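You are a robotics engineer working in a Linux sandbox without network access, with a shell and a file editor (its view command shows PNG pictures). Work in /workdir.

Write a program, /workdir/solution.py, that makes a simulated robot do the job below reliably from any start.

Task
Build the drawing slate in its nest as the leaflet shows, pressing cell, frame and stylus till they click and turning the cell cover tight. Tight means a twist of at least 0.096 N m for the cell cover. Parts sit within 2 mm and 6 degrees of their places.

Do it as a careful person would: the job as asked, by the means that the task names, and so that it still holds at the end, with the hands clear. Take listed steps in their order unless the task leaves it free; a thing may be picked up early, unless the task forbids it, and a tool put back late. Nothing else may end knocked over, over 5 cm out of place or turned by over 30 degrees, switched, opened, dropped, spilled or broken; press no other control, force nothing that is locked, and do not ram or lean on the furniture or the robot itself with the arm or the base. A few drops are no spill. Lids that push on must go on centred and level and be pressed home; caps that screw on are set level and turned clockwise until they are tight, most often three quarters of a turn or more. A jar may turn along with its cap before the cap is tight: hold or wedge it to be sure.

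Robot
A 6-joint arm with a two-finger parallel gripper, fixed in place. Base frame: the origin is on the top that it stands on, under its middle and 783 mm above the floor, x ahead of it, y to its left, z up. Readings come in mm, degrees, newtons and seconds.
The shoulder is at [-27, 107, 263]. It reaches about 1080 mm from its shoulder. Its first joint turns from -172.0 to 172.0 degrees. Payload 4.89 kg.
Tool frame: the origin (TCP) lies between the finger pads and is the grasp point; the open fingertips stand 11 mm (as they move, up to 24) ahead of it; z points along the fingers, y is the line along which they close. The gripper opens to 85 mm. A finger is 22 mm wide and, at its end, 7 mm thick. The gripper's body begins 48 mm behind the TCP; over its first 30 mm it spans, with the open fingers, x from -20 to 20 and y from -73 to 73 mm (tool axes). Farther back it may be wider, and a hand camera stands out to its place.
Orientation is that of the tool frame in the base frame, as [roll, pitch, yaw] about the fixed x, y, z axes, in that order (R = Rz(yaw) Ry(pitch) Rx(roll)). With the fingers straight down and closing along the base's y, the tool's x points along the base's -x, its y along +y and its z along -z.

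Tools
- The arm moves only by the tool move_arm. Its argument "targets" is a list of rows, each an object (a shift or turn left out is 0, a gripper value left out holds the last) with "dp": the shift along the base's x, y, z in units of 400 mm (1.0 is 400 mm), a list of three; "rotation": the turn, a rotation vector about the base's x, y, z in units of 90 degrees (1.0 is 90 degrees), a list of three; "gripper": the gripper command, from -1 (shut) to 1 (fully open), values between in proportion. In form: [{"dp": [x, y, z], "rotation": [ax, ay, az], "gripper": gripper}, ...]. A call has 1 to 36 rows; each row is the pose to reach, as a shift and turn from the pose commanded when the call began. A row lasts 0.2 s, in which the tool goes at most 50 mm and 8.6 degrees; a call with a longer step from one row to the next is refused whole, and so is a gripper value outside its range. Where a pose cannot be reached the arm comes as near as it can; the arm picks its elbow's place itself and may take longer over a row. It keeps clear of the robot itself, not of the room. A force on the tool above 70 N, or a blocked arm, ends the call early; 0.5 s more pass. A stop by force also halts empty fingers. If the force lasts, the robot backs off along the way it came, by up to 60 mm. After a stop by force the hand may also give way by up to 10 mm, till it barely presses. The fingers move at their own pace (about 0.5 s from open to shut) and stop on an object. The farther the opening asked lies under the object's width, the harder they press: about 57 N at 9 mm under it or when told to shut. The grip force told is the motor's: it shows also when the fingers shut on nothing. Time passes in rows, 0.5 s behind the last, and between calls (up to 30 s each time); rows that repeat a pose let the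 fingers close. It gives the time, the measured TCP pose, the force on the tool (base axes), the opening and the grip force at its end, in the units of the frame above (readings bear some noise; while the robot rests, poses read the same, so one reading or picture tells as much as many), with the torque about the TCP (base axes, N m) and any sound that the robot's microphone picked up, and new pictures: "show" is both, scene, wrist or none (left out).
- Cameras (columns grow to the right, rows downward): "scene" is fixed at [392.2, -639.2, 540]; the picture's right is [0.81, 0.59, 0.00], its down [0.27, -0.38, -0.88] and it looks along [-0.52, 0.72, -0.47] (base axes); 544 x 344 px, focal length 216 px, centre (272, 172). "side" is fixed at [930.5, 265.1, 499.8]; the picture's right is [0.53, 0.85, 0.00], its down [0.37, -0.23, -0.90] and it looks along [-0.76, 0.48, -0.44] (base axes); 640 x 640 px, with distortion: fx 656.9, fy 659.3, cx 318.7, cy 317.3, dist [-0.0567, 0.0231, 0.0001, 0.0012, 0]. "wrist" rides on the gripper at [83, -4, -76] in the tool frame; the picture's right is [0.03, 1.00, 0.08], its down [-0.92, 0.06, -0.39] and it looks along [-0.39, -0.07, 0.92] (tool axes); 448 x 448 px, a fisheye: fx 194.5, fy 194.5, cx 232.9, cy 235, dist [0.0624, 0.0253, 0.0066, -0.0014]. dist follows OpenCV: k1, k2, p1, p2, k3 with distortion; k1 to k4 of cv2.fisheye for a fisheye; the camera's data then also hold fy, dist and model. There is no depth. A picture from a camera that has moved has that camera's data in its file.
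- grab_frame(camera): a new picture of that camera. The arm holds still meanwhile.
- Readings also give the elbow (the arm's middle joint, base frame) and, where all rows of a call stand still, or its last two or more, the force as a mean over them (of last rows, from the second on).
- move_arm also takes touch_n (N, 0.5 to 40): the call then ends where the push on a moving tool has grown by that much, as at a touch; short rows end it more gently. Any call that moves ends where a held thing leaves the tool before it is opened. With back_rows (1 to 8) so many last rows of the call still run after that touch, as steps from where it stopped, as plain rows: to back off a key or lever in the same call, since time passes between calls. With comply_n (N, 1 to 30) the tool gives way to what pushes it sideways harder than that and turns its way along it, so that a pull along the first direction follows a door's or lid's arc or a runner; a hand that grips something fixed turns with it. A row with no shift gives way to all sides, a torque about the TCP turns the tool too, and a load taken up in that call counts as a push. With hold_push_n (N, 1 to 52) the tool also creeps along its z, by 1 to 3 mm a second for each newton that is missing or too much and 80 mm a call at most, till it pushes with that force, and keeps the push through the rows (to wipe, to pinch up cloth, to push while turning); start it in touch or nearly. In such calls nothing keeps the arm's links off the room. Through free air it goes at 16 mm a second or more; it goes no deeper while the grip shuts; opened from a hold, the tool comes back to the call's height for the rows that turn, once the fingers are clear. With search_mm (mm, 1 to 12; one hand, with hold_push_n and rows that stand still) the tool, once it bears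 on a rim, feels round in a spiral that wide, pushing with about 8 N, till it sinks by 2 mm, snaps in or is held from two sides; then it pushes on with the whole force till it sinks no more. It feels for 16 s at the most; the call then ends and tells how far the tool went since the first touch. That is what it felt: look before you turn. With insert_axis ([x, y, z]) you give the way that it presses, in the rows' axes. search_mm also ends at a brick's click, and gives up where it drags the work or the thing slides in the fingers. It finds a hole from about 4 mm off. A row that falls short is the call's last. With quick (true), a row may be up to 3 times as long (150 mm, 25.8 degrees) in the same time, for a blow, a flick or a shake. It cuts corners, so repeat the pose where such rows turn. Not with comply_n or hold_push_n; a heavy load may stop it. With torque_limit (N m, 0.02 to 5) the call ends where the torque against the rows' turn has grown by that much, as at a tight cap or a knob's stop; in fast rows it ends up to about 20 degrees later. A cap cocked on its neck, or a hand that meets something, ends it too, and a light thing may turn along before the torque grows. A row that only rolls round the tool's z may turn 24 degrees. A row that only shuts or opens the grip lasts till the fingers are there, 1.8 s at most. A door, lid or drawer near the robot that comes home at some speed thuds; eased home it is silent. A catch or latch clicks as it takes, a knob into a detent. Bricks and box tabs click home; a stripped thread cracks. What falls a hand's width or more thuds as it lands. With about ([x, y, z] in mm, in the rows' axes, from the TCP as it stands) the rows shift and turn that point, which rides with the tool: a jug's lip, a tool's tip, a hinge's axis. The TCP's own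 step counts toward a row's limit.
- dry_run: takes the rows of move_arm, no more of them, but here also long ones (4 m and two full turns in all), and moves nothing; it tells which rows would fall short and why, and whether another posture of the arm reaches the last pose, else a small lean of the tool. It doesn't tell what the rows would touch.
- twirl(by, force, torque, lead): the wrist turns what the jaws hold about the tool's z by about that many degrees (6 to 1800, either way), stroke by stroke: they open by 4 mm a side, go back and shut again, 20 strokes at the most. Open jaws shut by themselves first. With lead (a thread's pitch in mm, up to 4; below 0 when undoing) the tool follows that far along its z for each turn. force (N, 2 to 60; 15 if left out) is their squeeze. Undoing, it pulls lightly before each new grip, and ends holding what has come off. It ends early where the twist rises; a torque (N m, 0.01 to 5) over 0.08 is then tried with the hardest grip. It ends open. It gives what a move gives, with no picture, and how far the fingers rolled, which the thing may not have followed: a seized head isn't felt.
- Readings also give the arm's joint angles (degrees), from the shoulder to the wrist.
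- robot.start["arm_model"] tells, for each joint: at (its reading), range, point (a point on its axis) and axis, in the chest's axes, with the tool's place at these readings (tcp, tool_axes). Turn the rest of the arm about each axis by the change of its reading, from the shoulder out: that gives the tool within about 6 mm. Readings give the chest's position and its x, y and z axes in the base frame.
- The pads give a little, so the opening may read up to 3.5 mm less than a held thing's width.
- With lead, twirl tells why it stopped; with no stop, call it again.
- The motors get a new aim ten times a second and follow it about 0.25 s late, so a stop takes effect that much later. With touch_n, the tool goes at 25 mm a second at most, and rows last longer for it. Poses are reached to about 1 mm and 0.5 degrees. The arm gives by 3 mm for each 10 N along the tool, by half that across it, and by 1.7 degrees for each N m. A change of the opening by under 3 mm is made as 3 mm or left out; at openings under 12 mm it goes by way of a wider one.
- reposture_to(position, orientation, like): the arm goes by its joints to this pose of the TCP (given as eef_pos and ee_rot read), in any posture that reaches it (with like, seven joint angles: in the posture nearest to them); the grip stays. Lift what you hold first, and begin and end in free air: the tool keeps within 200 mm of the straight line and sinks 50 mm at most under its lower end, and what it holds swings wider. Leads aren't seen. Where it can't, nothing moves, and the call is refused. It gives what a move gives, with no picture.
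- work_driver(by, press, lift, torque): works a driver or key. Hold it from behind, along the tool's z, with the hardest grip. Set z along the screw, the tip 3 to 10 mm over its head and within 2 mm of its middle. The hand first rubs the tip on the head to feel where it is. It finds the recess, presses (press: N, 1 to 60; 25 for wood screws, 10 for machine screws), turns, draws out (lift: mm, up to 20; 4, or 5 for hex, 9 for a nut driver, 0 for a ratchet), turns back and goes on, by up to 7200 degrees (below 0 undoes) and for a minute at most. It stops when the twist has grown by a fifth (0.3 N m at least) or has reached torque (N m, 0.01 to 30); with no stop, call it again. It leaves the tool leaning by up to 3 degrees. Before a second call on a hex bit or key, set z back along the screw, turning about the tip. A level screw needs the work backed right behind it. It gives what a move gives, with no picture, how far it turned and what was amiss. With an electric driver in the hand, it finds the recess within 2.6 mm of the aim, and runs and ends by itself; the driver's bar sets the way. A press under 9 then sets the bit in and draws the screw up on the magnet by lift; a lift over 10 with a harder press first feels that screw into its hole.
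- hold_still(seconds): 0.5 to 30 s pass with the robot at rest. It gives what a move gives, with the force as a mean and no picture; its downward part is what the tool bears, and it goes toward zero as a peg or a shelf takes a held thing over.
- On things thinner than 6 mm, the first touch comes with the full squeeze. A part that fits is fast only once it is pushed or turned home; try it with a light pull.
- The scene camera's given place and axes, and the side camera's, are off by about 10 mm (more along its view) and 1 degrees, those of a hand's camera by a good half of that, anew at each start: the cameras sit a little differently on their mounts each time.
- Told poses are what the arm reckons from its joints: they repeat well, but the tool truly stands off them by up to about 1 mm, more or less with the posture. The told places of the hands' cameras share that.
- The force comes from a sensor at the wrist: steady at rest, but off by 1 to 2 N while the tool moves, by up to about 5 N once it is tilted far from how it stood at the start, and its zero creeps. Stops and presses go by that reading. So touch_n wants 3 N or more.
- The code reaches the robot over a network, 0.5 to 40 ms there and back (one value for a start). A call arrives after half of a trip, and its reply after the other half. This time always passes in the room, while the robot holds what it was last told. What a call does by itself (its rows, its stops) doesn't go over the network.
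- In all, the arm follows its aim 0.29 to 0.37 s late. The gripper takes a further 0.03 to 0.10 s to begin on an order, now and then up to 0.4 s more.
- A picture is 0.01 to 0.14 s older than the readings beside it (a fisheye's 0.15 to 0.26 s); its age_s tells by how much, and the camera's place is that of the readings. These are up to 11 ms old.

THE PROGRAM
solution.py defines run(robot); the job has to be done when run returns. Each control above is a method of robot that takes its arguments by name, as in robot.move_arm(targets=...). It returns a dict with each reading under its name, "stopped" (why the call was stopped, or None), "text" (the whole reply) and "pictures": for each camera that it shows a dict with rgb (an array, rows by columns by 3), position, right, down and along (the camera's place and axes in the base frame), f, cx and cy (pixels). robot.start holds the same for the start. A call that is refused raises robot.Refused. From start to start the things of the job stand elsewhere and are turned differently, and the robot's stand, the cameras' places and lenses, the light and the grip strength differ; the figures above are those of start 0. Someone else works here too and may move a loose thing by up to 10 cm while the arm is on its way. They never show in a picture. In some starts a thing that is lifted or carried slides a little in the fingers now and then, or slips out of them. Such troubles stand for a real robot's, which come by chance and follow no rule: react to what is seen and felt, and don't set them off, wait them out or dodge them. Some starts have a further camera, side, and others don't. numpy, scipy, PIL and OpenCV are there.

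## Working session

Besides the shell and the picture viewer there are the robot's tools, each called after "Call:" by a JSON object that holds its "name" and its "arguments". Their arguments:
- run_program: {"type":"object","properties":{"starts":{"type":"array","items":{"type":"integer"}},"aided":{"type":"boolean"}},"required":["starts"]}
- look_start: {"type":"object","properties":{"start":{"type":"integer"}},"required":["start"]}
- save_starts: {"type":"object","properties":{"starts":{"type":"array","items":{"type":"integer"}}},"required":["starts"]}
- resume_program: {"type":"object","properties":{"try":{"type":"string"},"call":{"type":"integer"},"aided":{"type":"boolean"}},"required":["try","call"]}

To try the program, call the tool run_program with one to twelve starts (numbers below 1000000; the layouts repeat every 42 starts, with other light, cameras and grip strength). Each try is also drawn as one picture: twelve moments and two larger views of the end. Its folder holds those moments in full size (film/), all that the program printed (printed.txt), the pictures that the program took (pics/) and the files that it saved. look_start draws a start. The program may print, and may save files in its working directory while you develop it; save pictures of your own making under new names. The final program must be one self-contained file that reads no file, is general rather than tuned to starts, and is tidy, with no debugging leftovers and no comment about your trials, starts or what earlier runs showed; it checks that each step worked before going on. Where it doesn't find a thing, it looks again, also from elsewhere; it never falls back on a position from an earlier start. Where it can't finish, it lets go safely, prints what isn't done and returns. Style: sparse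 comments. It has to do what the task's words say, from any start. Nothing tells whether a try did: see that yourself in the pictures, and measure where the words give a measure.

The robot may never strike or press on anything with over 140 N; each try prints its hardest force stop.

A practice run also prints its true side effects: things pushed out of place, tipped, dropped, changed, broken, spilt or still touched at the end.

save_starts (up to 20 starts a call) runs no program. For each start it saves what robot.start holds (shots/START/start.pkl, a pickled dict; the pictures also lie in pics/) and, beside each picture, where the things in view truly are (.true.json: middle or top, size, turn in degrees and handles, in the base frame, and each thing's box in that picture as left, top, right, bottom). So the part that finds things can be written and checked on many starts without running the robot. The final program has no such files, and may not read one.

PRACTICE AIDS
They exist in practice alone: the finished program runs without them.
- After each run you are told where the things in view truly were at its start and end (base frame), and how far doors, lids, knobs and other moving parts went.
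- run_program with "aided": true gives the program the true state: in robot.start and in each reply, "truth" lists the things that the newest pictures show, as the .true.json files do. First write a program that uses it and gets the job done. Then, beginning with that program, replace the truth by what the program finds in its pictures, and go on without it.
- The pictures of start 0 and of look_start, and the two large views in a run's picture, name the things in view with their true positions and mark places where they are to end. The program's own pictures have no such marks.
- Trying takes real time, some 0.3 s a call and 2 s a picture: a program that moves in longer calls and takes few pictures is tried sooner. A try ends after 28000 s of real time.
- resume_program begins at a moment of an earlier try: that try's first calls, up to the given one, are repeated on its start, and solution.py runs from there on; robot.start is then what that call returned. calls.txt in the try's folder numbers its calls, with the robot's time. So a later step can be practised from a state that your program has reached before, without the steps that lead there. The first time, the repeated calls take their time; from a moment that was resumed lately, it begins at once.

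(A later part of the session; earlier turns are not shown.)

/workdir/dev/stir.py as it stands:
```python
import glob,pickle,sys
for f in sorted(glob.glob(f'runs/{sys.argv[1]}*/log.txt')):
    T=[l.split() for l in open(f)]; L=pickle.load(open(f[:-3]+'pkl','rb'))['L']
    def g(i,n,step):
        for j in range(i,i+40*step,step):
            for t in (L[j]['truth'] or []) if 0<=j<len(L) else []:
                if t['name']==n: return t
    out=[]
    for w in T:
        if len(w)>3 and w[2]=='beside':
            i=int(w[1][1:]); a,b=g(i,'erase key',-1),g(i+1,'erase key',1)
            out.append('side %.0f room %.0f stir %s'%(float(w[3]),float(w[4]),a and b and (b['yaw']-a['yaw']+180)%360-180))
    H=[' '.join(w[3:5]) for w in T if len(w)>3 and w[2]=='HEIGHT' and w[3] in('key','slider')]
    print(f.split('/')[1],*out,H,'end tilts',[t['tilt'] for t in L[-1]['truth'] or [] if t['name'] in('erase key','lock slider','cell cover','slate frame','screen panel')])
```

Call:
{"name": "run_program", "arguments": {"starts": [12600,12602,12613,12614,12618,12620,12621,12622,12623,12626,12628,12631], "aided": true}}

```text
start 12600: the program ran to its end; ended at 930 s after 533 calls; force stops 0; side effects: none; picture: runs/118_start12600/film.png
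truly, at the start (base frame, mm): round magnet middle [321.0, 643.0, 13.0], turned -79.0 degrees; round magnet middle [302.0, 838.0, 13.0], turned -101.0 degrees; slate circuit board middle [272.0, 504.0, 13.0], turned 92.0 degrees; erase key middle [242.0, 746.0, 3.0], turned -138.0 degrees; lock slider middle [257.0, 639.0, 6.0], turned 97.0 degrees; screen panel middle [267.0, 394.0, 13.0], turned -97.0 degrees; coin cell middle [310.0, 737.0, 12.0], turned -89.0 degrees; slate frame middle [83.0, 487.0, 11.0], turned -97.0 degrees; cell cover middle [315.0, 876.0, 10.0], turned -15.0 degrees; stylus middle [394.0, 484.0, 1.0], turned 111.0 degrees; slate parts board middle [235.0, 437.0, 6.0], turned 91.0 degrees; battery middle [-93.0, 482.0, 7.0], turned -79.0 degrees; front shell middle [-94.0, 437.0, 7.0], turned 99.0 degrees; toy handle number two middle [-104.0, 480.0, 3.0], turned -79.0 degrees; slate back middle [155.0, 695.0, 12.0], turned 97.0 degrees
truly, at the end (base frame, mm): round magnet middle [155.0, 699.0, 10.0], turned 18.0 degrees; round magnet middle [160.0, 656.0, 10.0], turned -48.0 degrees; slate circuit board middle [149.0, 748.0, 14.0], turned 97.0 degrees; erase key middle [167.0, 750.0, 20.0], turned -149.0 degrees; lock slider middle [191.0, 716.0, 16.0], turned 97.0 degrees; screen panel middle [158.0, 677.0, 16.0], turned -83.0 degrees; coin cell middle [134.0, 747.0, 16.0], turned -89.0 degrees; slate frame middle [156.0, 695.0, 21.0], turned 97.0 degrees; cell cover middle [133.0, 746.0, 26.0], turned 17.0 degrees; stylus middle [122.0, 673.0, 27.0], turned 98.0 degrees; slate back middle [156.0, 695.0, 12.0], turned 97.0 degrees; small parts board middle [309.0, 764.0, 4.0], turned 95.0 degrees; slate parts board middle [235.0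, 437.0, 6.0], turned 91.0 degrees; slate leaflet middle [106.0, 1019.0, 134.0], turned 97.0 degrees; battery middle [-93.0, 482.0, 7.0], turned -79.0 degrees; battery middle [-165.0, 804.0, 7.0], turned -88.0 degrees
truly, parts that move: toy handle number three power button slides from 0 (shut) to 1 (open) mm: -0 at the start, -0 to -0 on the way, -0 at the end
troubles 0

start 12602: the program ran to its end; ended at 1213 s after 683 calls; force stops 0; side effects: none; picture: runs/118_start12602/film.png
truly, at the start (base frame, mm): round magnet middle [469.0, -509.0, 15.0], turned 115.0 degrees; round magnet middle [624.0, -648.0, 15.0], turned -49.0 degrees; slate circuit board middle [432.0, -404.0, 15.0], turned 132.0 degrees; erase key middle [613.0, -310.0, 5.0], turned 75.0 degrees; lock slider middle [640.0, -601.0, 2.0], turned 142.0 degrees; screen panel middle [353.0, -319.0, 15.0], turned 128.0 degrees; coin cell middle [549.0, -578.0, 14.0], turned 155.0 degrees; slate frame middle [476.0, -217.0, 17.0], turned -92.0 degrees; cell cover middle [603.0, -701.0, 5.0], turned -35.0 degrees; stylus middle [256.0, -386.0, 2.0], turned 150.0 degrees; front shell middle [626.0, -90.0, 8.0], turned -38.0 degrees; toy handle number two middle [662.0, -116.0, 4.0], turned 144.0 degrees; battery middle [656.0, -125.0, 8.0], turned 144.0 degrees; foam tray middle [726.0, 257.0, 22.0], turned 143.0 degrees; foam tray middle [926.0, 105.0, 22.0], turned 142.0 degrees
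truly, at the end (base frame, mm): round magnet middle [584.0, -423.0, 12.0], turned 113.0 degrees; round magnet middle [619.0, -452.0, 12.0], turned -146.0 degrees; slate circuit board middle [657.0, -485.0, 16.0], turned -40.0 degrees; erase key middle [644.0, -499.0, 22.0], turned 35.0 degrees; lock slider middle [603.0, -490.0, 18.0], turned 140.0 degrees; screen panel middle [601.0, -438.0, 18.0], turned 140.0 degrees; coin cell middle [667.0, -473.0, 17.0], turned 170.0 degrees; slate frame middle [616.0, -450.0, 23.0], turned -40.0 degrees; cell cover middle [667.0, -473.0, 28.0], turned -14.0 degrees; stylus middle [626.0, -409.0, 28.0], turned -40.0 degrees; slate back middle [616.0, -450.0, 13.0], turned -40.0 degrees; small parts board middle [566.0, -594.0, 5.0], turned -40.0 degrees; slate parts board middle [409.0, -332.0, 8.0], turned -46.0 degrees; slate leaflet middle [872.0, -655.0, 134.0], turned -40.0 degrees; battery middle [656.0, -125.0, 8.0], turned 144.0 degrees; battery middle [926.0, -314.0, 8.0], turned 135.0 degrees
Trying the slider again: something is in the way beside the slider.
Trying the slider again: something is in the way beside the slider.
Trying the slider again: something is in the way beside the slider.
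Trying the slider again: something is in the way beside the slider.
troubles 4

start 12613: the program ran to its end; ended at 1041 s after 575 calls; force stops 0; side effects: none; picture: runs/118_start12613/film.png
truly, at the start (base frame, mm): round magnet middle [468.0, -606.0, 10.0], turned 131.0 degrees; round magnet middle [611.0, -754.0, 10.0], turned -52.0 degrees; slate circuit board middle [427.0, -407.0, 8.0], turned 127.0 degrees; erase key middle [400.0, -557.0, -1.0], turned 28.0 degrees; lock slider middle [598.0, -379.0, 1.0], turned 68.0 degrees; screen panel middle [360.0, -326.0, 8.0], turned 128.0 degrees; coin cell middle [542.0, -677.0, 9.0], turned -32.0 degrees; slate frame middle [483.0, -258.0, 13.0], turned 166.0 degrees; cell cover middle [579.0, -709.0, 6.0], turned -114.0 degrees; stylus middle [276.0, -444.0, -3.0], turned 102.0 degrees; slate parts board middle [408.0, -335.0, 2.0], turned -50.0 degrees; slate back middle [615.0, -537.0, 7.0], turned -48.0 degrees
truly, at the end (base frame, mm): round magnet middle [618.0, -540.0, 5.0], turned 128.0 degrees; round magnet middle [591.0, -509.0, 5.0], turned -50.0 degrees; slate circuit board middle [648.0, -574.0, 9.0], turned -49.0 degrees; erase key middle [635.0, -585.0, 15.0], turned 96.0 degrees; lock slider middle [598.0, -572.0, 11.0], turned 131.0 degrees; screen panel middle [604.0, -524.0, 11.0], turned 131.0 degrees; coin cell middle [659.0, -565.0, 10.0], turned -94.0 degrees; slate frame middle [615.0, -537.0, 16.0], turned -49.0 degrees; cell cover middle [659.0, -565.0, 20.0], turned -56.0 degrees; stylus middle [630.0, -502.0, 21.0], turned -49.0 degrees; slate back middle [615.0, -537.0, 7.0], turned -49.0 degrees; small parts board middle [558.0, -696.0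, 0.0], turned -45.0 degrees; slate leaflet middle [838.0, -777.0, 127.0], turned -48.0 degrees; slate parts board middle [408.0, -335.0, 2.0], turned -50.0 degrees; battery middle [701.0, -221.0, 3.0], turned 136.0 degrees; battery middle [941.0, -447.0, 3.0], turned 127.0 degrees
Trying the cover again: it slipped out of the fingers.
troubles 1

start 12614: the program ran to its end; ended at 1005 s after 566 calls; force stops 0; side effects: none; picture: runs/118_start12614/film.png
truly, at the start (base frame, mm): round magnet middle [746.0, -98.0, 9.0], turned 174.0 degrees; round magnet middle [944.0, -107.0, 9.0], turned -9.0 degrees; slate circuit board middle [643.0, -23.0, 12.0], turned -179.0 degrees; erase key middle [832.0, -44.0, 1.0], turned -56.0 degrees; lock slider middle [754.0, 144.0, 3.0], turned 57.0 degrees; screen panel middle [523.0, 3.0, 11.0], turned 170.0 degrees; coin cell middle [846.0, -99.0, 8.0], turned 7.0 degrees; slate frame middle [448.0, 90.0, 10.0], turned -141.0 degrees; cell cover middle [934.0, -167.0, 2.0], turned -37.0 degrees; stylus middle [508.0, -88.0, 5.0], turned 91.0 degrees; slate parts board middle [575.0, 26.0, 4.0], turned -11.0 degrees
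truly, at the end (base frame, mm): round magnet middle [827.0, 36.0, 8.0], turned -128.0 degrees; round magnet middle [781.0, 40.0, 8.0], turned -8.0 degrees; slate circuit board middle [879.0, 33.0, 13.0], turned -4.0 degrees; erase key middle [878.0, 14.0, 19.0], turned 29.0 degrees; lock slider middle [837.0, -4.0, 14.0], turned -5.0 degrees; screen panel middle [804.0, 38.0, 14.0], turned 176.0 degrees; coin cell middle [880.0, 49.0, 14.0], turned 27.0 degrees; slate frame middle [823.0, 37.0, 19.0], turned -4.0 degrees; cell cover middle [880.0, 49.0, 25.0], turned -68.0 degrees; stylus middle [807.0, 77.0, 25.0], turned -4.0 degrees; slate back middle [823.0, 37.0, 10.0], turned -4.0 degrees; small parts board middle [870.0, -103.0, 1.0], turned -3.0 degrees; slate parts board middle [575.0, 26.0, 4.0], turned -11.0 degrees; slate leaflet middle [1156.0, 30.0, 125.0], turned -5.0 degrees; battery middle [993.0, 329.0, 4.0], turned 171.0 degrees; front shell middle [950.0, 345.0, 4.0], turned -11.0 degrees
Trying the slider again: it slipped out of the fingers.
Trying the stylus again: something is in the way beside the stylus.
troubles 2

start 12618: the program ran to its end; ended at 1339 s after 719 calls; force stops 0; side effects: none; picture: runs/118_start12618/film.png
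truly, at the start (base frame, mm): round magnet middle [206.0, 678.0, 11.0], turned 94.0 degrees; round magnet middle [234.0, 880.0, 11.0], turned -95.0 degrees; slate circuit board middle [93.0, 563.0, 11.0], turned -114.0 degrees; erase key middle [287.0, 895.0, 1.0], turned -7.0 degrees; lock slider middle [277.0, 758.0, 4.0], turned -129.0 degrees; screen panel middle [86.0, 452.0, 11.0], turned -104.0 degrees; coin cell middle [219.0, 782.0, 10.0], turned 110.0 degrees; slate frame middle [-44.0, 479.0, 11.0], turned -7.0 degrees; cell cover middle [166.0, 825.0, 2.0], turned 131.0 degrees; stylus middle [126.0, 639.0, -1.0], turned -176.0 degrees; slate parts board middle [53.0, 499.0, 4.0], turned 84.0 degrees; slate back middle [74.0, 772.0, 9.0], turned 82.0 degrees; small parts board middle [223.0, 806.0, 2.0], turned 82.0 degrees
truly, at the end (base frame, mm): round magnet middle [75.0, 775.0, 8.0], turned 170.0 degrees; round magnet middle [69.0, 733.0, 8.0], turned -106.0 degrees; slate circuit board middle [81.0, 822.0, 12.0], turned 81.0 degrees; erase key middle [98.0, 819.0, 17.0], turned -46.0 degrees; lock slider middle [113.0, 782.0, 14.0], turned -98.0 degrees; screen panel middle [72.0, 754.0, 14.0], turned -98.0 degrees; coin cell middle [67.0, 824.0, 13.0], turned 98.0 degrees; slate frame middle [74.0, 771.0, 18.0], turned 82.0 degrees; cell cover middle [67.0, 824.0, 23.0], turned 134.0 degrees; stylus middle [37.0, 759.0, 24.0], turned 82.0 degrees; slate back middle [74.0, 771.0, 9.0], turned 82.0 degrees; small parts board middle [223.0, 806.0, 2.0], turned 82.0 degrees; slate parts board middle [53.0, 499.0, 4.0], turned 84.0 degrees; slate leaflet middle [113.0, 1098.0, 139.0], turned 82.0 degrees; battery middle [-205.0, 962.0, 5.0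], turned -103.0 degrees; front shell middle [-224.0, 921.0, 5.0], turned 75.0 degrees
Trying the cover again: the cover is off its seat.
Trying the cover again: the cover was not gripped.
Trying the cover again: the cover is off its seat.
Trying the cover again: it slipped out of the fingers.
troubles 4

start 12620: the program ran to its end; ended at 1083 s after 634 calls; force stops 0; side effects: none; picture: runs/118_start12620/film.png
truly, at the start (base frame, mm): round magnet middle [928.0, 195.0, 9.0], turned -133.0 degrees; round magnet middle [850.0, 126.0, 9.0], turned 27.0 degrees; slate circuit board middle [642.0, 36.0, 10.0], turned 21.0 degrees; erase key middle [727.0, 105.0, 1.0], turned -66.0 degrees; lock slider middle [643.0, 169.0, -2.0], turned 134.0 degrees; screen panel middle [560.0, -42.0, 10.0], turned -136.0 degrees; coin cell middle [777.0, 44.0, 9.0], turned -124.0 degrees; slate frame middle [614.0, 61.0, 14.0], turned 120.0 degrees; cell cover middle [802.0, 42.0, 7.0], turned 159.0 degrees; stylus middle [582.0, -111.0, 4.0], turned 12.0 degrees; battery middle [417.0, 309.0, 4.0], turned -134.0 degrees; toy handle number two middle [409.0, 316.0, 1.0], turned -134.0 degrees; front shell middle [380.0, 283.0, 5.0], turned 44.0 degrees; slate back middle [733.0, 225.0, 9.0], turned 42.0 degrees; slate parts board middle [573.0, 12.0, 3.0], turned 40.0 degrees; front shell middle [601.0, 530.0, 5.0], turned 35.0 degrees
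truly, at the end (base frame, mm): round magnet middle [736.0, 227.0, 7.0], turned -91.0 degrees; round magnet middle [704.0, 199.0, 7.0], turned 82.0 degrees; slate circuit board middle [771.0, 259.0, 11.0], turned 42.0 degrees; erase key middle [783.0, 247.0, 17.0], turned -33.0 degrees; lock slider middle [768.0, 208.0, 13.0], turned 40.0 degrees; screen panel middle [720.0, 213.0, 13.0], turned -138.0 degrees; coin cell middle [761.0, 270.0, 12.0], turned -125.0 degrees; slate frame middle [733.0, 225.0, 18.0], turned 42.0 degrees; cell cover middle [761.0, 270.0, 22.0], turned 51.0 degrees; stylus middle [696.0, 239.0, 23.0], turned 42.0 degrees; slate back middle [733.0, 225.0, 9.0], turned 42.0 degrees; small parts board middle [870.0, 140.0, 1.0], turned 45.0 degrees; slate parts board middle [573.0, 15.0, 3.0], turned 41.0 degrees; slate leaflet middle [972.0, 464.0, 120.0], turned 41.0 degrees; toy handle number two middle [409.0, 316.0, 1.0], turned -134.0 degrees; front shell middle [601.0, 530.0, 5.0], turned 35.0 degrees
Trying the stylus again: it slipped out of the fingers.
troubles 1

start 12621: the program ran to its end; ended at 962 s after 548 calls; force stops 0; side effects: none; picture: runs/118_start12621/film.png
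truly, at the start (base frame, mm): round magnet middle [261.0, 688.0, 6.0], turned 56.0 degrees; round magnet middle [283.0, 789.0, 6.0], turned -67.0 degrees; slate circuit board middle [155.0, 600.0, 8.0], turned -81.0 degrees; erase key middle [193.0, 379.0, -2.0], turned -58.0 degrees; lock slider middle [17.0, 722.0, 0.0], turned -43.0 degrees; screen panel middle [129.0, 488.0, 7.0], turned -98.0 degrees; coin cell middle [310.0, 895.0, 5.0], turned -91.0 degrees; slate frame middle [26.0, 569.0, 10.0], turned 61.0 degrees; cell cover middle [208.0, 782.0, -2.0], turned 133.0 degrees; stylus middle [228.0, 590.0, 1.0], turned 97.0 degrees; front shell middle [-190.0, 617.0, 2.0], turned 82.0 degrees; battery middle [-176.0, 660.0, 1.0], turned -96.0 degrees; toy handle number two middle [-188.0, 661.0, -2.0], turned -96.0 degrees; slate parts board middle [109.0, 538.0, 0.0], turned 78.0 degrees; foam tray middle [-543.0, 530.0, 16.0], turned -97.0 degrees
truly, at the end (base frame, mm): round magnet middle [125.0, 791.0, 4.0], turned 137.0 degrees; round magnet middle [117.0, 748.0, 4.0], turned -69.0 degrees; slate circuit board middle [135.0, 839.0, 8.0], turned 79.0 degrees; erase key middle [152.0, 835.0, 14.0], turned -60.0 degrees; lock slider middle [164.0, 796.0, 10.0], turned -101.0 degrees; screen panel middle [122.0, 769.0, 10.0], turned -101.0 degrees; coin cell middle [120.0, 841.0, 10.0], turned -145.0 degrees; slate frame middle [125.0, 787.0, 15.0], turned 79.0 degrees; cell cover middle [119.0, 842.0, 20.0], turned -132.0 degrees; stylus middle [86.0, 776.0, 20.0], turned 80.0 degrees; slate back middle [125.0, 787.0, 6.0], turned 79.0 degrees; small parts board middle [291.0, 815.0, -2.0], turned 78.0 degrees; slate parts board middle [109.0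, 538.0, 0.0], turned 78.0 degrees; slate leaflet middle [162.0, 1109.0, 122.0], turned 79.0 degrees; battery middle [-147.0, 988.0, 1.0], turned -105.0 degrees; front shell middle [-167.0, 947.0, 2.0], turned 73.0 degrees
truly, parts that move: toy handle number three power button slides from 0 (shut) to 1 (open) mm: -0 at the start, -0 to -0 on the way, -0 at the end
troubles 0

start 12622: the program ran to its end; ended at 915 s after 520 calls; force stops 0; side effects: none; picture: runs/118_start12622/film.png
truly, at the start (base frame, mm): round magnet middle [223.0, 688.0, 5.0], turned -128.0 degrees; round magnet middle [242.0, 777.0, 5.0], turned 78.0 degrees; slate circuit board middle [156.0, 596.0, 6.0], turned 98.0 degrees; erase key middle [274.0, 586.0, -4.0], turned -176.0 degrees; lock slider middle [296.0, 804.0, -2.0], turned -122.0 degrees; screen panel middle [152.0, 484.0, 5.0], turned -85.0 degrees; coin cell middle [259.0, 869.0, 4.0], turned 101.0 degrees; slate frame middle [-27.0, 591.0, 3.0], turned -3.0 degrees; cell cover middle [177.0, 743.0, -3.0], turned 71.0 degrees; stylus middle [222.0, 526.0, 6.0], turned 86.0 degrees; front shell middle [-210.0, 600.0, 0.0], turned 83.0 degrees; battery middle [-196.0, 643.0, 0.0], turned -95.0 degrees; toy handle number two middle [-207.0, 644.0, -4.0], turned -95.0 degrees; foam tray middle [-560.0, 506.0, 15.0], turned -96.0 degrees; foam tray middle [-529.0, 776.0, 15.0], turned -103.0 degrees
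truly, at the end (base frame, mm): round magnet middle [104.0, 780.0, 3.0], turned -138.0 degrees; round magnet middle [97.0, 739.0, 3.0], turned 72.0 degrees; slate circuit board middle [111.0, 825.0, 7.0], turned 82.0 degrees; erase key middle [127.0, 823.0, 12.0], turned 160.0 degrees; lock slider middle [140.0, 786.0, 8.0], turned -100.0 degrees; screen panel middle [100.0, 759.0, 8.0], turned -99.0 degrees; coin cell middle [96.0, 827.0, 8.0], turned 173.0 degrees; slate frame middle [103.0, 776.0, 13.0], turned 81.0 degrees; cell cover middle [97.0, 828.0, 17.0], turned 70.0 degrees; stylus middle [66.0, 765.0, 18.0], turned 81.0 degrees; slate back middle [103.0, 776.0, 4.0], turned 81.0 degrees; small parts board middle [247.0, 800.0, -3.0], turned 78.0 degrees; slate parts board middle [122.0, 533.0, -1.0], turned 86.0 degrees; slate leaflet middle [156.0, 1109.0, 118.0], turned 82.0 degrees; battery middle [-173.0, 972.0, 0.0], turned -104.0 degrees; front shell middle [-193.0, 931.0, 0.0], turned 74.0 degrees
troubles 0

start 12623: the program ran to its end; ended at 964 s after 539 calls; force stops 0; side effects: none; picture: runs/118_start12623/film.png
truly, at the start (base frame, mm): round magnet middle [171.0, 690.0, 11.0], turned 72.0 degrees; round magnet middle [192.0, 899.0, 11.0], turned -92.0 degrees; slate circuit board middle [88.0, 570.0, 13.0], turned 80.0 degrees; erase key middle [217.0, 762.0, 3.0], turned -160.0 degrees; lock slider middle [201.0, 808.0, 11.0], turned 117.0 degrees; screen panel middle [81.0, 453.0, 13.0], turned 69.0 degrees; coin cell middle [179.0, 797.0, 11.0], turned 80.0 degrees; slate frame middle [-84.0, 477.0, 13.0], turned 122.0 degrees; cell cover middle [189.0, 834.0, 9.0], turned -49.0 degrees; stylus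 middle [109.0, 646.0, 0.0], turned 171.0 degrees
truly, at the end (base frame, mm): round magnet middle [33.0, 740.0, 10.0], turned 172.0 degrees; round magnet middle [37.0, 785.0, 10.0], turned -108.0 degrees; slate circuit board middle [42.0, 836.0, 14.0], turned 85.0 degrees; erase key middle [60.0, 834.0, 20.0], turned -113.0 degrees; lock slider middle [78.0, 794.0, 16.0], turned 85.0 degrees; screen panel middle [35.0, 762.0, 16.0], turned 85.0 degrees; coin cell middle [25.0, 837.0, 15.0], turned 72.0 degrees; slate frame middle [37.0, 781.0, 21.0], turned 85.0 degrees; cell cover middle [26.0, 838.0, 26.0], turned -10.0 degrees; stylus middle [-2.0, 766.0, 27.0], turned 85.0 degrees; slate back middle [37.0, 781.0, 11.0], turned 85.0 degrees; small parts board middle [184.0, 823.0, 3.0], turned 85.0 degrees; slate parts board middle [49.0, 500.0, 6.0], turned 87.0 degrees; slate leaflet middle [58.0, 1108.0, 130.0], turned 85.0 degrees; toy handle number two middle [-263.0, 627.0, 3.0], turned -91.0 degrees; front shell middle [-268.0, 914.0, 7.0], turned 78.0 degrees
Trying the magnet again: it slipped out of the fingers.
troubles 1

start 12626: the program ran to its end; ended at 967 s after 550 calls; force stops 0; side effects: none; picture: runs/118_start12626/film.png
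truly, at the start (base frame, mm): round magnet middle [231.0, 866.0, 14.0], turned -116.0 degrees; round magnet middle [215.0, 763.0, 14.0], turned 69.0 degrees; slate circuit board middle [123.0, 541.0, 16.0], turned 77.0 degrees; erase key middle [192.0, 609.0, 6.0], turned -148.0 degrees; lock slider middle [276.0, 855.0, 8.0], turned -166.0 degrees; screen panel middle [101.0, 418.0, 15.0], turned -93.0 degrees; coin cell middle [196.0, 664.0, 13.0], turned -128.0 degrees; slate frame middle [-54.0, 498.0, 15.0], turned -109.0 degrees; cell cover middle [138.0, 696.0, 8.0], turned -128.0 degrees; stylus middle [188.0, 365.0, 9.0], turned -83.0 degrees
truly, at the end (base frame, mm): round magnet middle [72.0, 773.0, 12.0], turned -37.0 degrees; round magnet middle [64.0, 728.0, 12.0], turned 158.0 degrees; slate circuit board middle [80.0, 822.0, 17.0], turned 80.0 degrees; erase key middle [98.0, 819.0, 22.0], turned -156.0 degrees; lock slider middle [111.0, 777.0, 18.0], turned -100.0 degrees; screen panel middle [68.0, 751.0, 18.0], turned -100.0 degrees; coin cell middle [65.0, 825.0, 18.0], turned -156.0 degrees; slate frame middle [71.0, 768.0, 23.0], turned 80.0 degrees; cell cover middle [65.0, 824.0, 28.0], turned -80.0 degrees; stylus middle [31.0, 757.0, 29.0], turned 80.0 degrees; slate back middle [71.0, 768.0, 14.0], turned 80.0 degrees; small parts board middle [215.0, 789.0, 5.0], turned 81.0 degrees; slate leaflet middle [107.0, 1091.0, 123.0], turned 79.0 degrees; slate parts board middle [77.0, 470.0, 8.0], turned 81.0 degrees; battery middle [-202.0, 969.0, 9.0], turned -105.0 degrees; front shell middle [-221.0, 928.0, 9.0], turned 73.0 degrees
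troubles 0

start 12628: the program ran to its end; ended at 960 s after 522 calls; force stops 0; side effects: none; picture: runs/118_start12628/film.png
truly, at the start (base frame, mm): round magnet middle [752.0, 112.0, 7.0], turned -139.0 degrees; round magnet middle [819.0, 181.0, 7.0], turned 40.0 degrees; slate circuit board middle [593.0, 67.0, 8.0], turned 31.0 degrees; erase key middle [931.0, 197.0, -2.0], turned 11.0 degrees; lock slider middle [920.0, 288.0, 6.0], turned 65.0 degrees; screen panel middle [489.0, 7.0, 7.0], turned 32.0 degrees; coin cell middle [891.0, 247.0, 6.0], turned -115.0 degrees; slate frame middle [515.0, 205.0, 6.0], turned -144.0 degrees; cell cover middle [866.0, 156.0, -2.0], turned 171.0 degrees; stylus middle [634.0, -16.0, 1.0], turned 160.0 degrees; slate parts board middle [513.0, 63.0, 0.0], turned 29.0 degrees; slate back middle [702.0, 266.0, 6.0], turned 42.0 degrees; front shell middle [350.0, 326.0, 2.0], turned 44.0 degrees; battery middle [387.0, 351.0, 2.0], turned -134.0 degrees; toy handle number two middle [379.0, 360.0, -2.0], turned -134.0 degrees; battery lead middle [348.0, 362.0, 8.0]
truly, at the end (base frame, mm): round magnet middle [706.0, 269.0, 4.0], turned -72.0 degrees; round magnet middle [673.0, 240.0, 4.0], turned 98.0 degrees; slate circuit board middle [743.0, 300.0, 9.0], turned 40.0 degrees; erase key middle [755.0, 287.0, 14.0], turned 126.0 degrees; lock slider middle [740.0, 248.0, 10.0], turned 41.0 degrees; screen panel middle [690.0, 254.0, 10.0], turned 41.0 degrees; coin cell middle [733.0, 312.0, 10.0], turned 129.0 degrees; slate frame middle [703.0, 266.0, 15.0], turned 41.0 degrees; cell cover middle [732.0, 312.0, 20.0], turned -178.0 degrees; stylus middle [666.0, 281.0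, 21.0], turned 41.0 degrees; slate back middle [703.0, 266.0, 6.0], turned 41.0 degrees; small parts board middle [838.0, 195.0, -2.0], turned 42.0 degrees; slate parts board middle [513.0, 63.0, 0.0], turned 29.0 degrees; slate leaflet middle [947.0, 478.0, 119.0], turned 44.0 degrees; battery middle [387.0, 351.0, 2.0], turned -134.0 degrees; battery middle [613.0, 591.0, 2.0], turned -143.0 degrees
truly, parts that move: toy handle number three power button slides from 0 (shut) to 1 (open) mm: -0 at the start, -0 to -0 on the way, -0 at the end
troubles 0

start 12631: the program ran to its end; ended at 955 s after 528 calls; force stops 0; side effects: none; picture: runs/118_start12631/film.png
truly, at the start (base frame, mm): round magnet middle [863.0, 86.0, 10.0], turned -144.0 degrees; round magnet middle [791.0, 26.0, 10.0], turned 45.0 degrees; slate circuit board middle [568.0, -54.0, 10.0], turned -153.0 degrees; erase key middle [666.0, 10.0, 1.0], turned 171.0 degrees; lock slider middle [897.0, 113.0, 9.0], turned 18.0 degrees; screen panel middle [483.0, -121.0, 10.0], turned 45.0 degrees; coin cell middle [716.0, -38.0, 9.0], turned -129.0 degrees; slate frame middle [471.0, 5.0, 14.0], turned -142.0 degrees; cell cover middle [713.0, 53.0, 1.0], turned -49.0 degrees; stylus middle [810.0, -16.0, -1.0], turned 42.0 degrees; front shell middle [565.0, 447.0, 5.0], turned 30.0 degrees; battery middle [607.0, 463.0, 4.0], turned -148.0 degrees; toy handle number three middle [601.0, 473.0, 1.0], turned -148.0 degrees; toy handle number two middle [356.0, 249.0, 1.0], turned -139.0 degrees; battery lead middle [326.0, 254.0, 11.0]; battery middle [364.0, 241.0, 4.0], turned -139.0 degrees
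truly, at the end (base frame, mm): round magnet middle [675.0, 134.0, 7.0], turned 58.0 degrees; round magnet middle [642.0, 108.0, 7.0], turned 117.0 degrees; slate circuit board middle [712.0, 162.0, 11.0], turned 37.0 degrees; erase key middle [722.0, 148.0, 17.0], turned 171.0 degrees; lock slider middle [706.0, 112.0, 13.0], turned 37.0 degrees; screen panel middle [658.0, 121.0, 13.0], turned 37.0 degrees; coin cell middle [703.0, 173.0, 12.0], turned -140.0 degrees; slate frame middle [672.0, 132.0, 17.0], turned 37.0 degrees; cell cover middle [703.0, 174.0, 22.0], turned -113.0 degrees; stylus middle [637.0, 149.0, 23.0], turned 37.0 degrees; slate back middle [672.0, 132.0, 9.0], turned 37.0 degrees; small parts board middle [805.0, 41.0, 1.0], turned 40.0 degrees; slate parts board middle [495.0, -69.0, 3.0], turned 36.0 degrees; slate leaflet middle [928.0, 336.0, 131.0], turned 37.0 degrees; battery middle [364.0, 241.0, 4.0], turned -139.0 degrees; toy handle number two middle [356.0, 249.0, 1.0], turned -139.0 degrees
troubles 0
```

```bash
cd /workdir && ls runs | tail -20 && python dev/stir.py 118 2>&1 | tail -20; grep -n -i -E "cover" runs/118_start12618/log.txt | head -60
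```

```text
110_start8434
111_start12616
112_start12616
113_start8434
114_start8434
115_start8434
116_start8434
117_start8434
118_start12600
118_start12602
118_start12613
118_start12614
118_start12618
118_start12620
118_start12621
118_start12622
118_start12623
118_start12626
118_start12628
118_start12631
118_start12600 side 0 room 5 stir 0.0 ['slider -0.19', 'key 0.06', 'slider 0.01', 'key -0.00', 'slider -0.08', 'key -0.22'] end tilts [0, 0, 0, 0, 0]
118_start12602 side 0 room 6 stir 0.0 ['slider -0.20', 'key -0.43', 'slider 0.02', 'key -0.27', 'slider -0.08', 'key -0.51'] end tilts [0, 0, 0, 0, 0]
118_start12613 side 0 room 11 stir -5.0 ['slider -0.05', 'key -0.20', 'slider -0.25', 'key -0.28', 'slider -0.15', 'key -0.14'] end tilts [0, 0, 0, 0, 0]
118_start12614 side 0 room 7 stir 0.0 ['slider 0.38', 'key 0.01', 'slider 0.18', 'key 0.15', 'slider 0.28', 'key 0.01'] end tilts [0, 0, 0, 0, 0]
118_start12618 side 0 room 33 stir 0.0 side 0 room 1 stir 0.0 ['slider -0.04', 'key -0.03', 'slider -0.04', 'key -0.07', 'slider -0.04', 'key -0.07', 'slider 0.04', 'key 0.01', 'slider 0.06', 'key 0.07'] end tilts [0, 0, 0, 0, 0]
118_start12620 side 0 room 14 stir -3.0 ['slider -0.10', 'key -0.47', 'slider -0.08', 'key -0.38', 'slider -0.28', 'key -0.28'] end tilts [0, 0, 0, 0, 0]
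118_start12621 side 0 room 2 stir -6.0 ['slider -0.08', 'key -0.29', 'slider -0.11', 'key -0.33', 'slider -0.19', 'key -0.29'] end tilts [0, 0, 0, 0, 0]
118_start12622 side 0 room 32 stir -3.0 ['slider -0.04', 'key -0.06', 'slider -0.18', 'key -0.20', 'slider -0.04', 'key -0.05'] end tilts [0, 0, 0, 0, 0]
118_start12623 side 0 room 8 stir -4.0 ['slider 0.11', 'key -0.17', 'slider 0.21', 'key 0.09', 'slider -0.05', 'key -0.25'] end tilts [0, 0, 0, 0, 0]
118_start12626 side 0 room 12 stir 0.0 ['slider 0.09', 'key -0.03', 'slider 0.15', 'key -0.13', 'slider 0.07', 'key -0.10'] end tilts [0, 0, 0, 0, 0]
118_start12628 side 0 room 19 stir -2.0 ['slider -0.30', 'key -0.11', 'slider -0.32', 'key -0.35', 'slider -0.12', 'key -0.13'] end tilts [0, 0, 0, 0, 0]
118_start12631 side 0 room 9 stir -4.0 ['slider -0.15', 'key -0.06', 'slider 0.07', 'key 0.04', 'slider 0.15', 'key 0.02'] end tilts [0, 0, 0, 0, 0]
98:  751 #92 inspect cover [ 66.13 -83.6 -7.88] 49.99 0.00 [0.72 0.79] False | err [-0.71 0.22 -0.15] 0.00 tilt 0
109:  852 #98 inspect cover [54.15 14.99 14.65] 0.30 7.79 [0.85 0.6 ] False | err [-0.89 0.75 0.56] -0.00 tilt 13
110:  852 #98 CHECK cover [ 3.19 -0.05 1.21] 0.17 7.79
111:  852 #98 TROUBLE cover the cover is off its seat
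112:  866 #100 inspect cover [54.37 15.18 14.88] -0.01 11.88 [0.84 0.54] False | err [-1.15 0.53 0.71] 0.00 tilt 13
113:  866 #100 CHECK cover [3.4 0.14 1.45] -0.14 11.88
118:  886 #102 TROUBLE cover the cover was not gripped
119:  905 #105 inspect cover [54.17 15.71 13.45] -1.88 0.00 [0.7 0.4 0.28] False | err [-1.65 0.76 -0.58] 0.00 tilt 13
120:  905 #105 CHECK cover [3.21 0.68 0.01] -2.02 0.00
131:  989 #111 inspect cover [54.58 14.54 14.65] 1.94 10.02 [0.82 0.59] False | err [-0.57 0.86 0.51] 0.00 tilt 14
132:  989 #111 CHECK cover [ 3.61 -0.5 1.21] 1.81 10.02
133:  989 #111 TROUBLE cover the cover is off its seat
134: 1003 #113 inspect cover [54.3 14.4 14.58] 2.03 8.59 [0.85 0.61] False | err [-0.45 0.73 0.48] 0.00 tilt 14
135: 1003 #113 CHECK cover [ 3.34 -0.63 1.14] 1.90 8.59
140: 1024 #115 TROUBLE cover it slipped out of the fingers
141: 1046 #118 inspect cover [50.85 15.12 14.27] 1.16 0.00 [0.77 0.3 0.62] False | err [-0.55 0.39 -0.77] -0.00 tilt 0
142: 1046 #118 CHECK cover [-0.11 0.1 0.83] 1.03 0.00
147: 1094 #122 inspect cover [50.8 15.29 14.39] 0.62 0.00 [0.77 0.31 0.61] False | err [-0.73 0.37 -0.64] 0.00 tilt 0
148: 1094 #122 CHECK cover [-0.16 0.27 0.95] 0.49 0.00
181: 1230 #122 press cover -0.04
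182: 1232 #122 HEIGHT cover -0.04 
```

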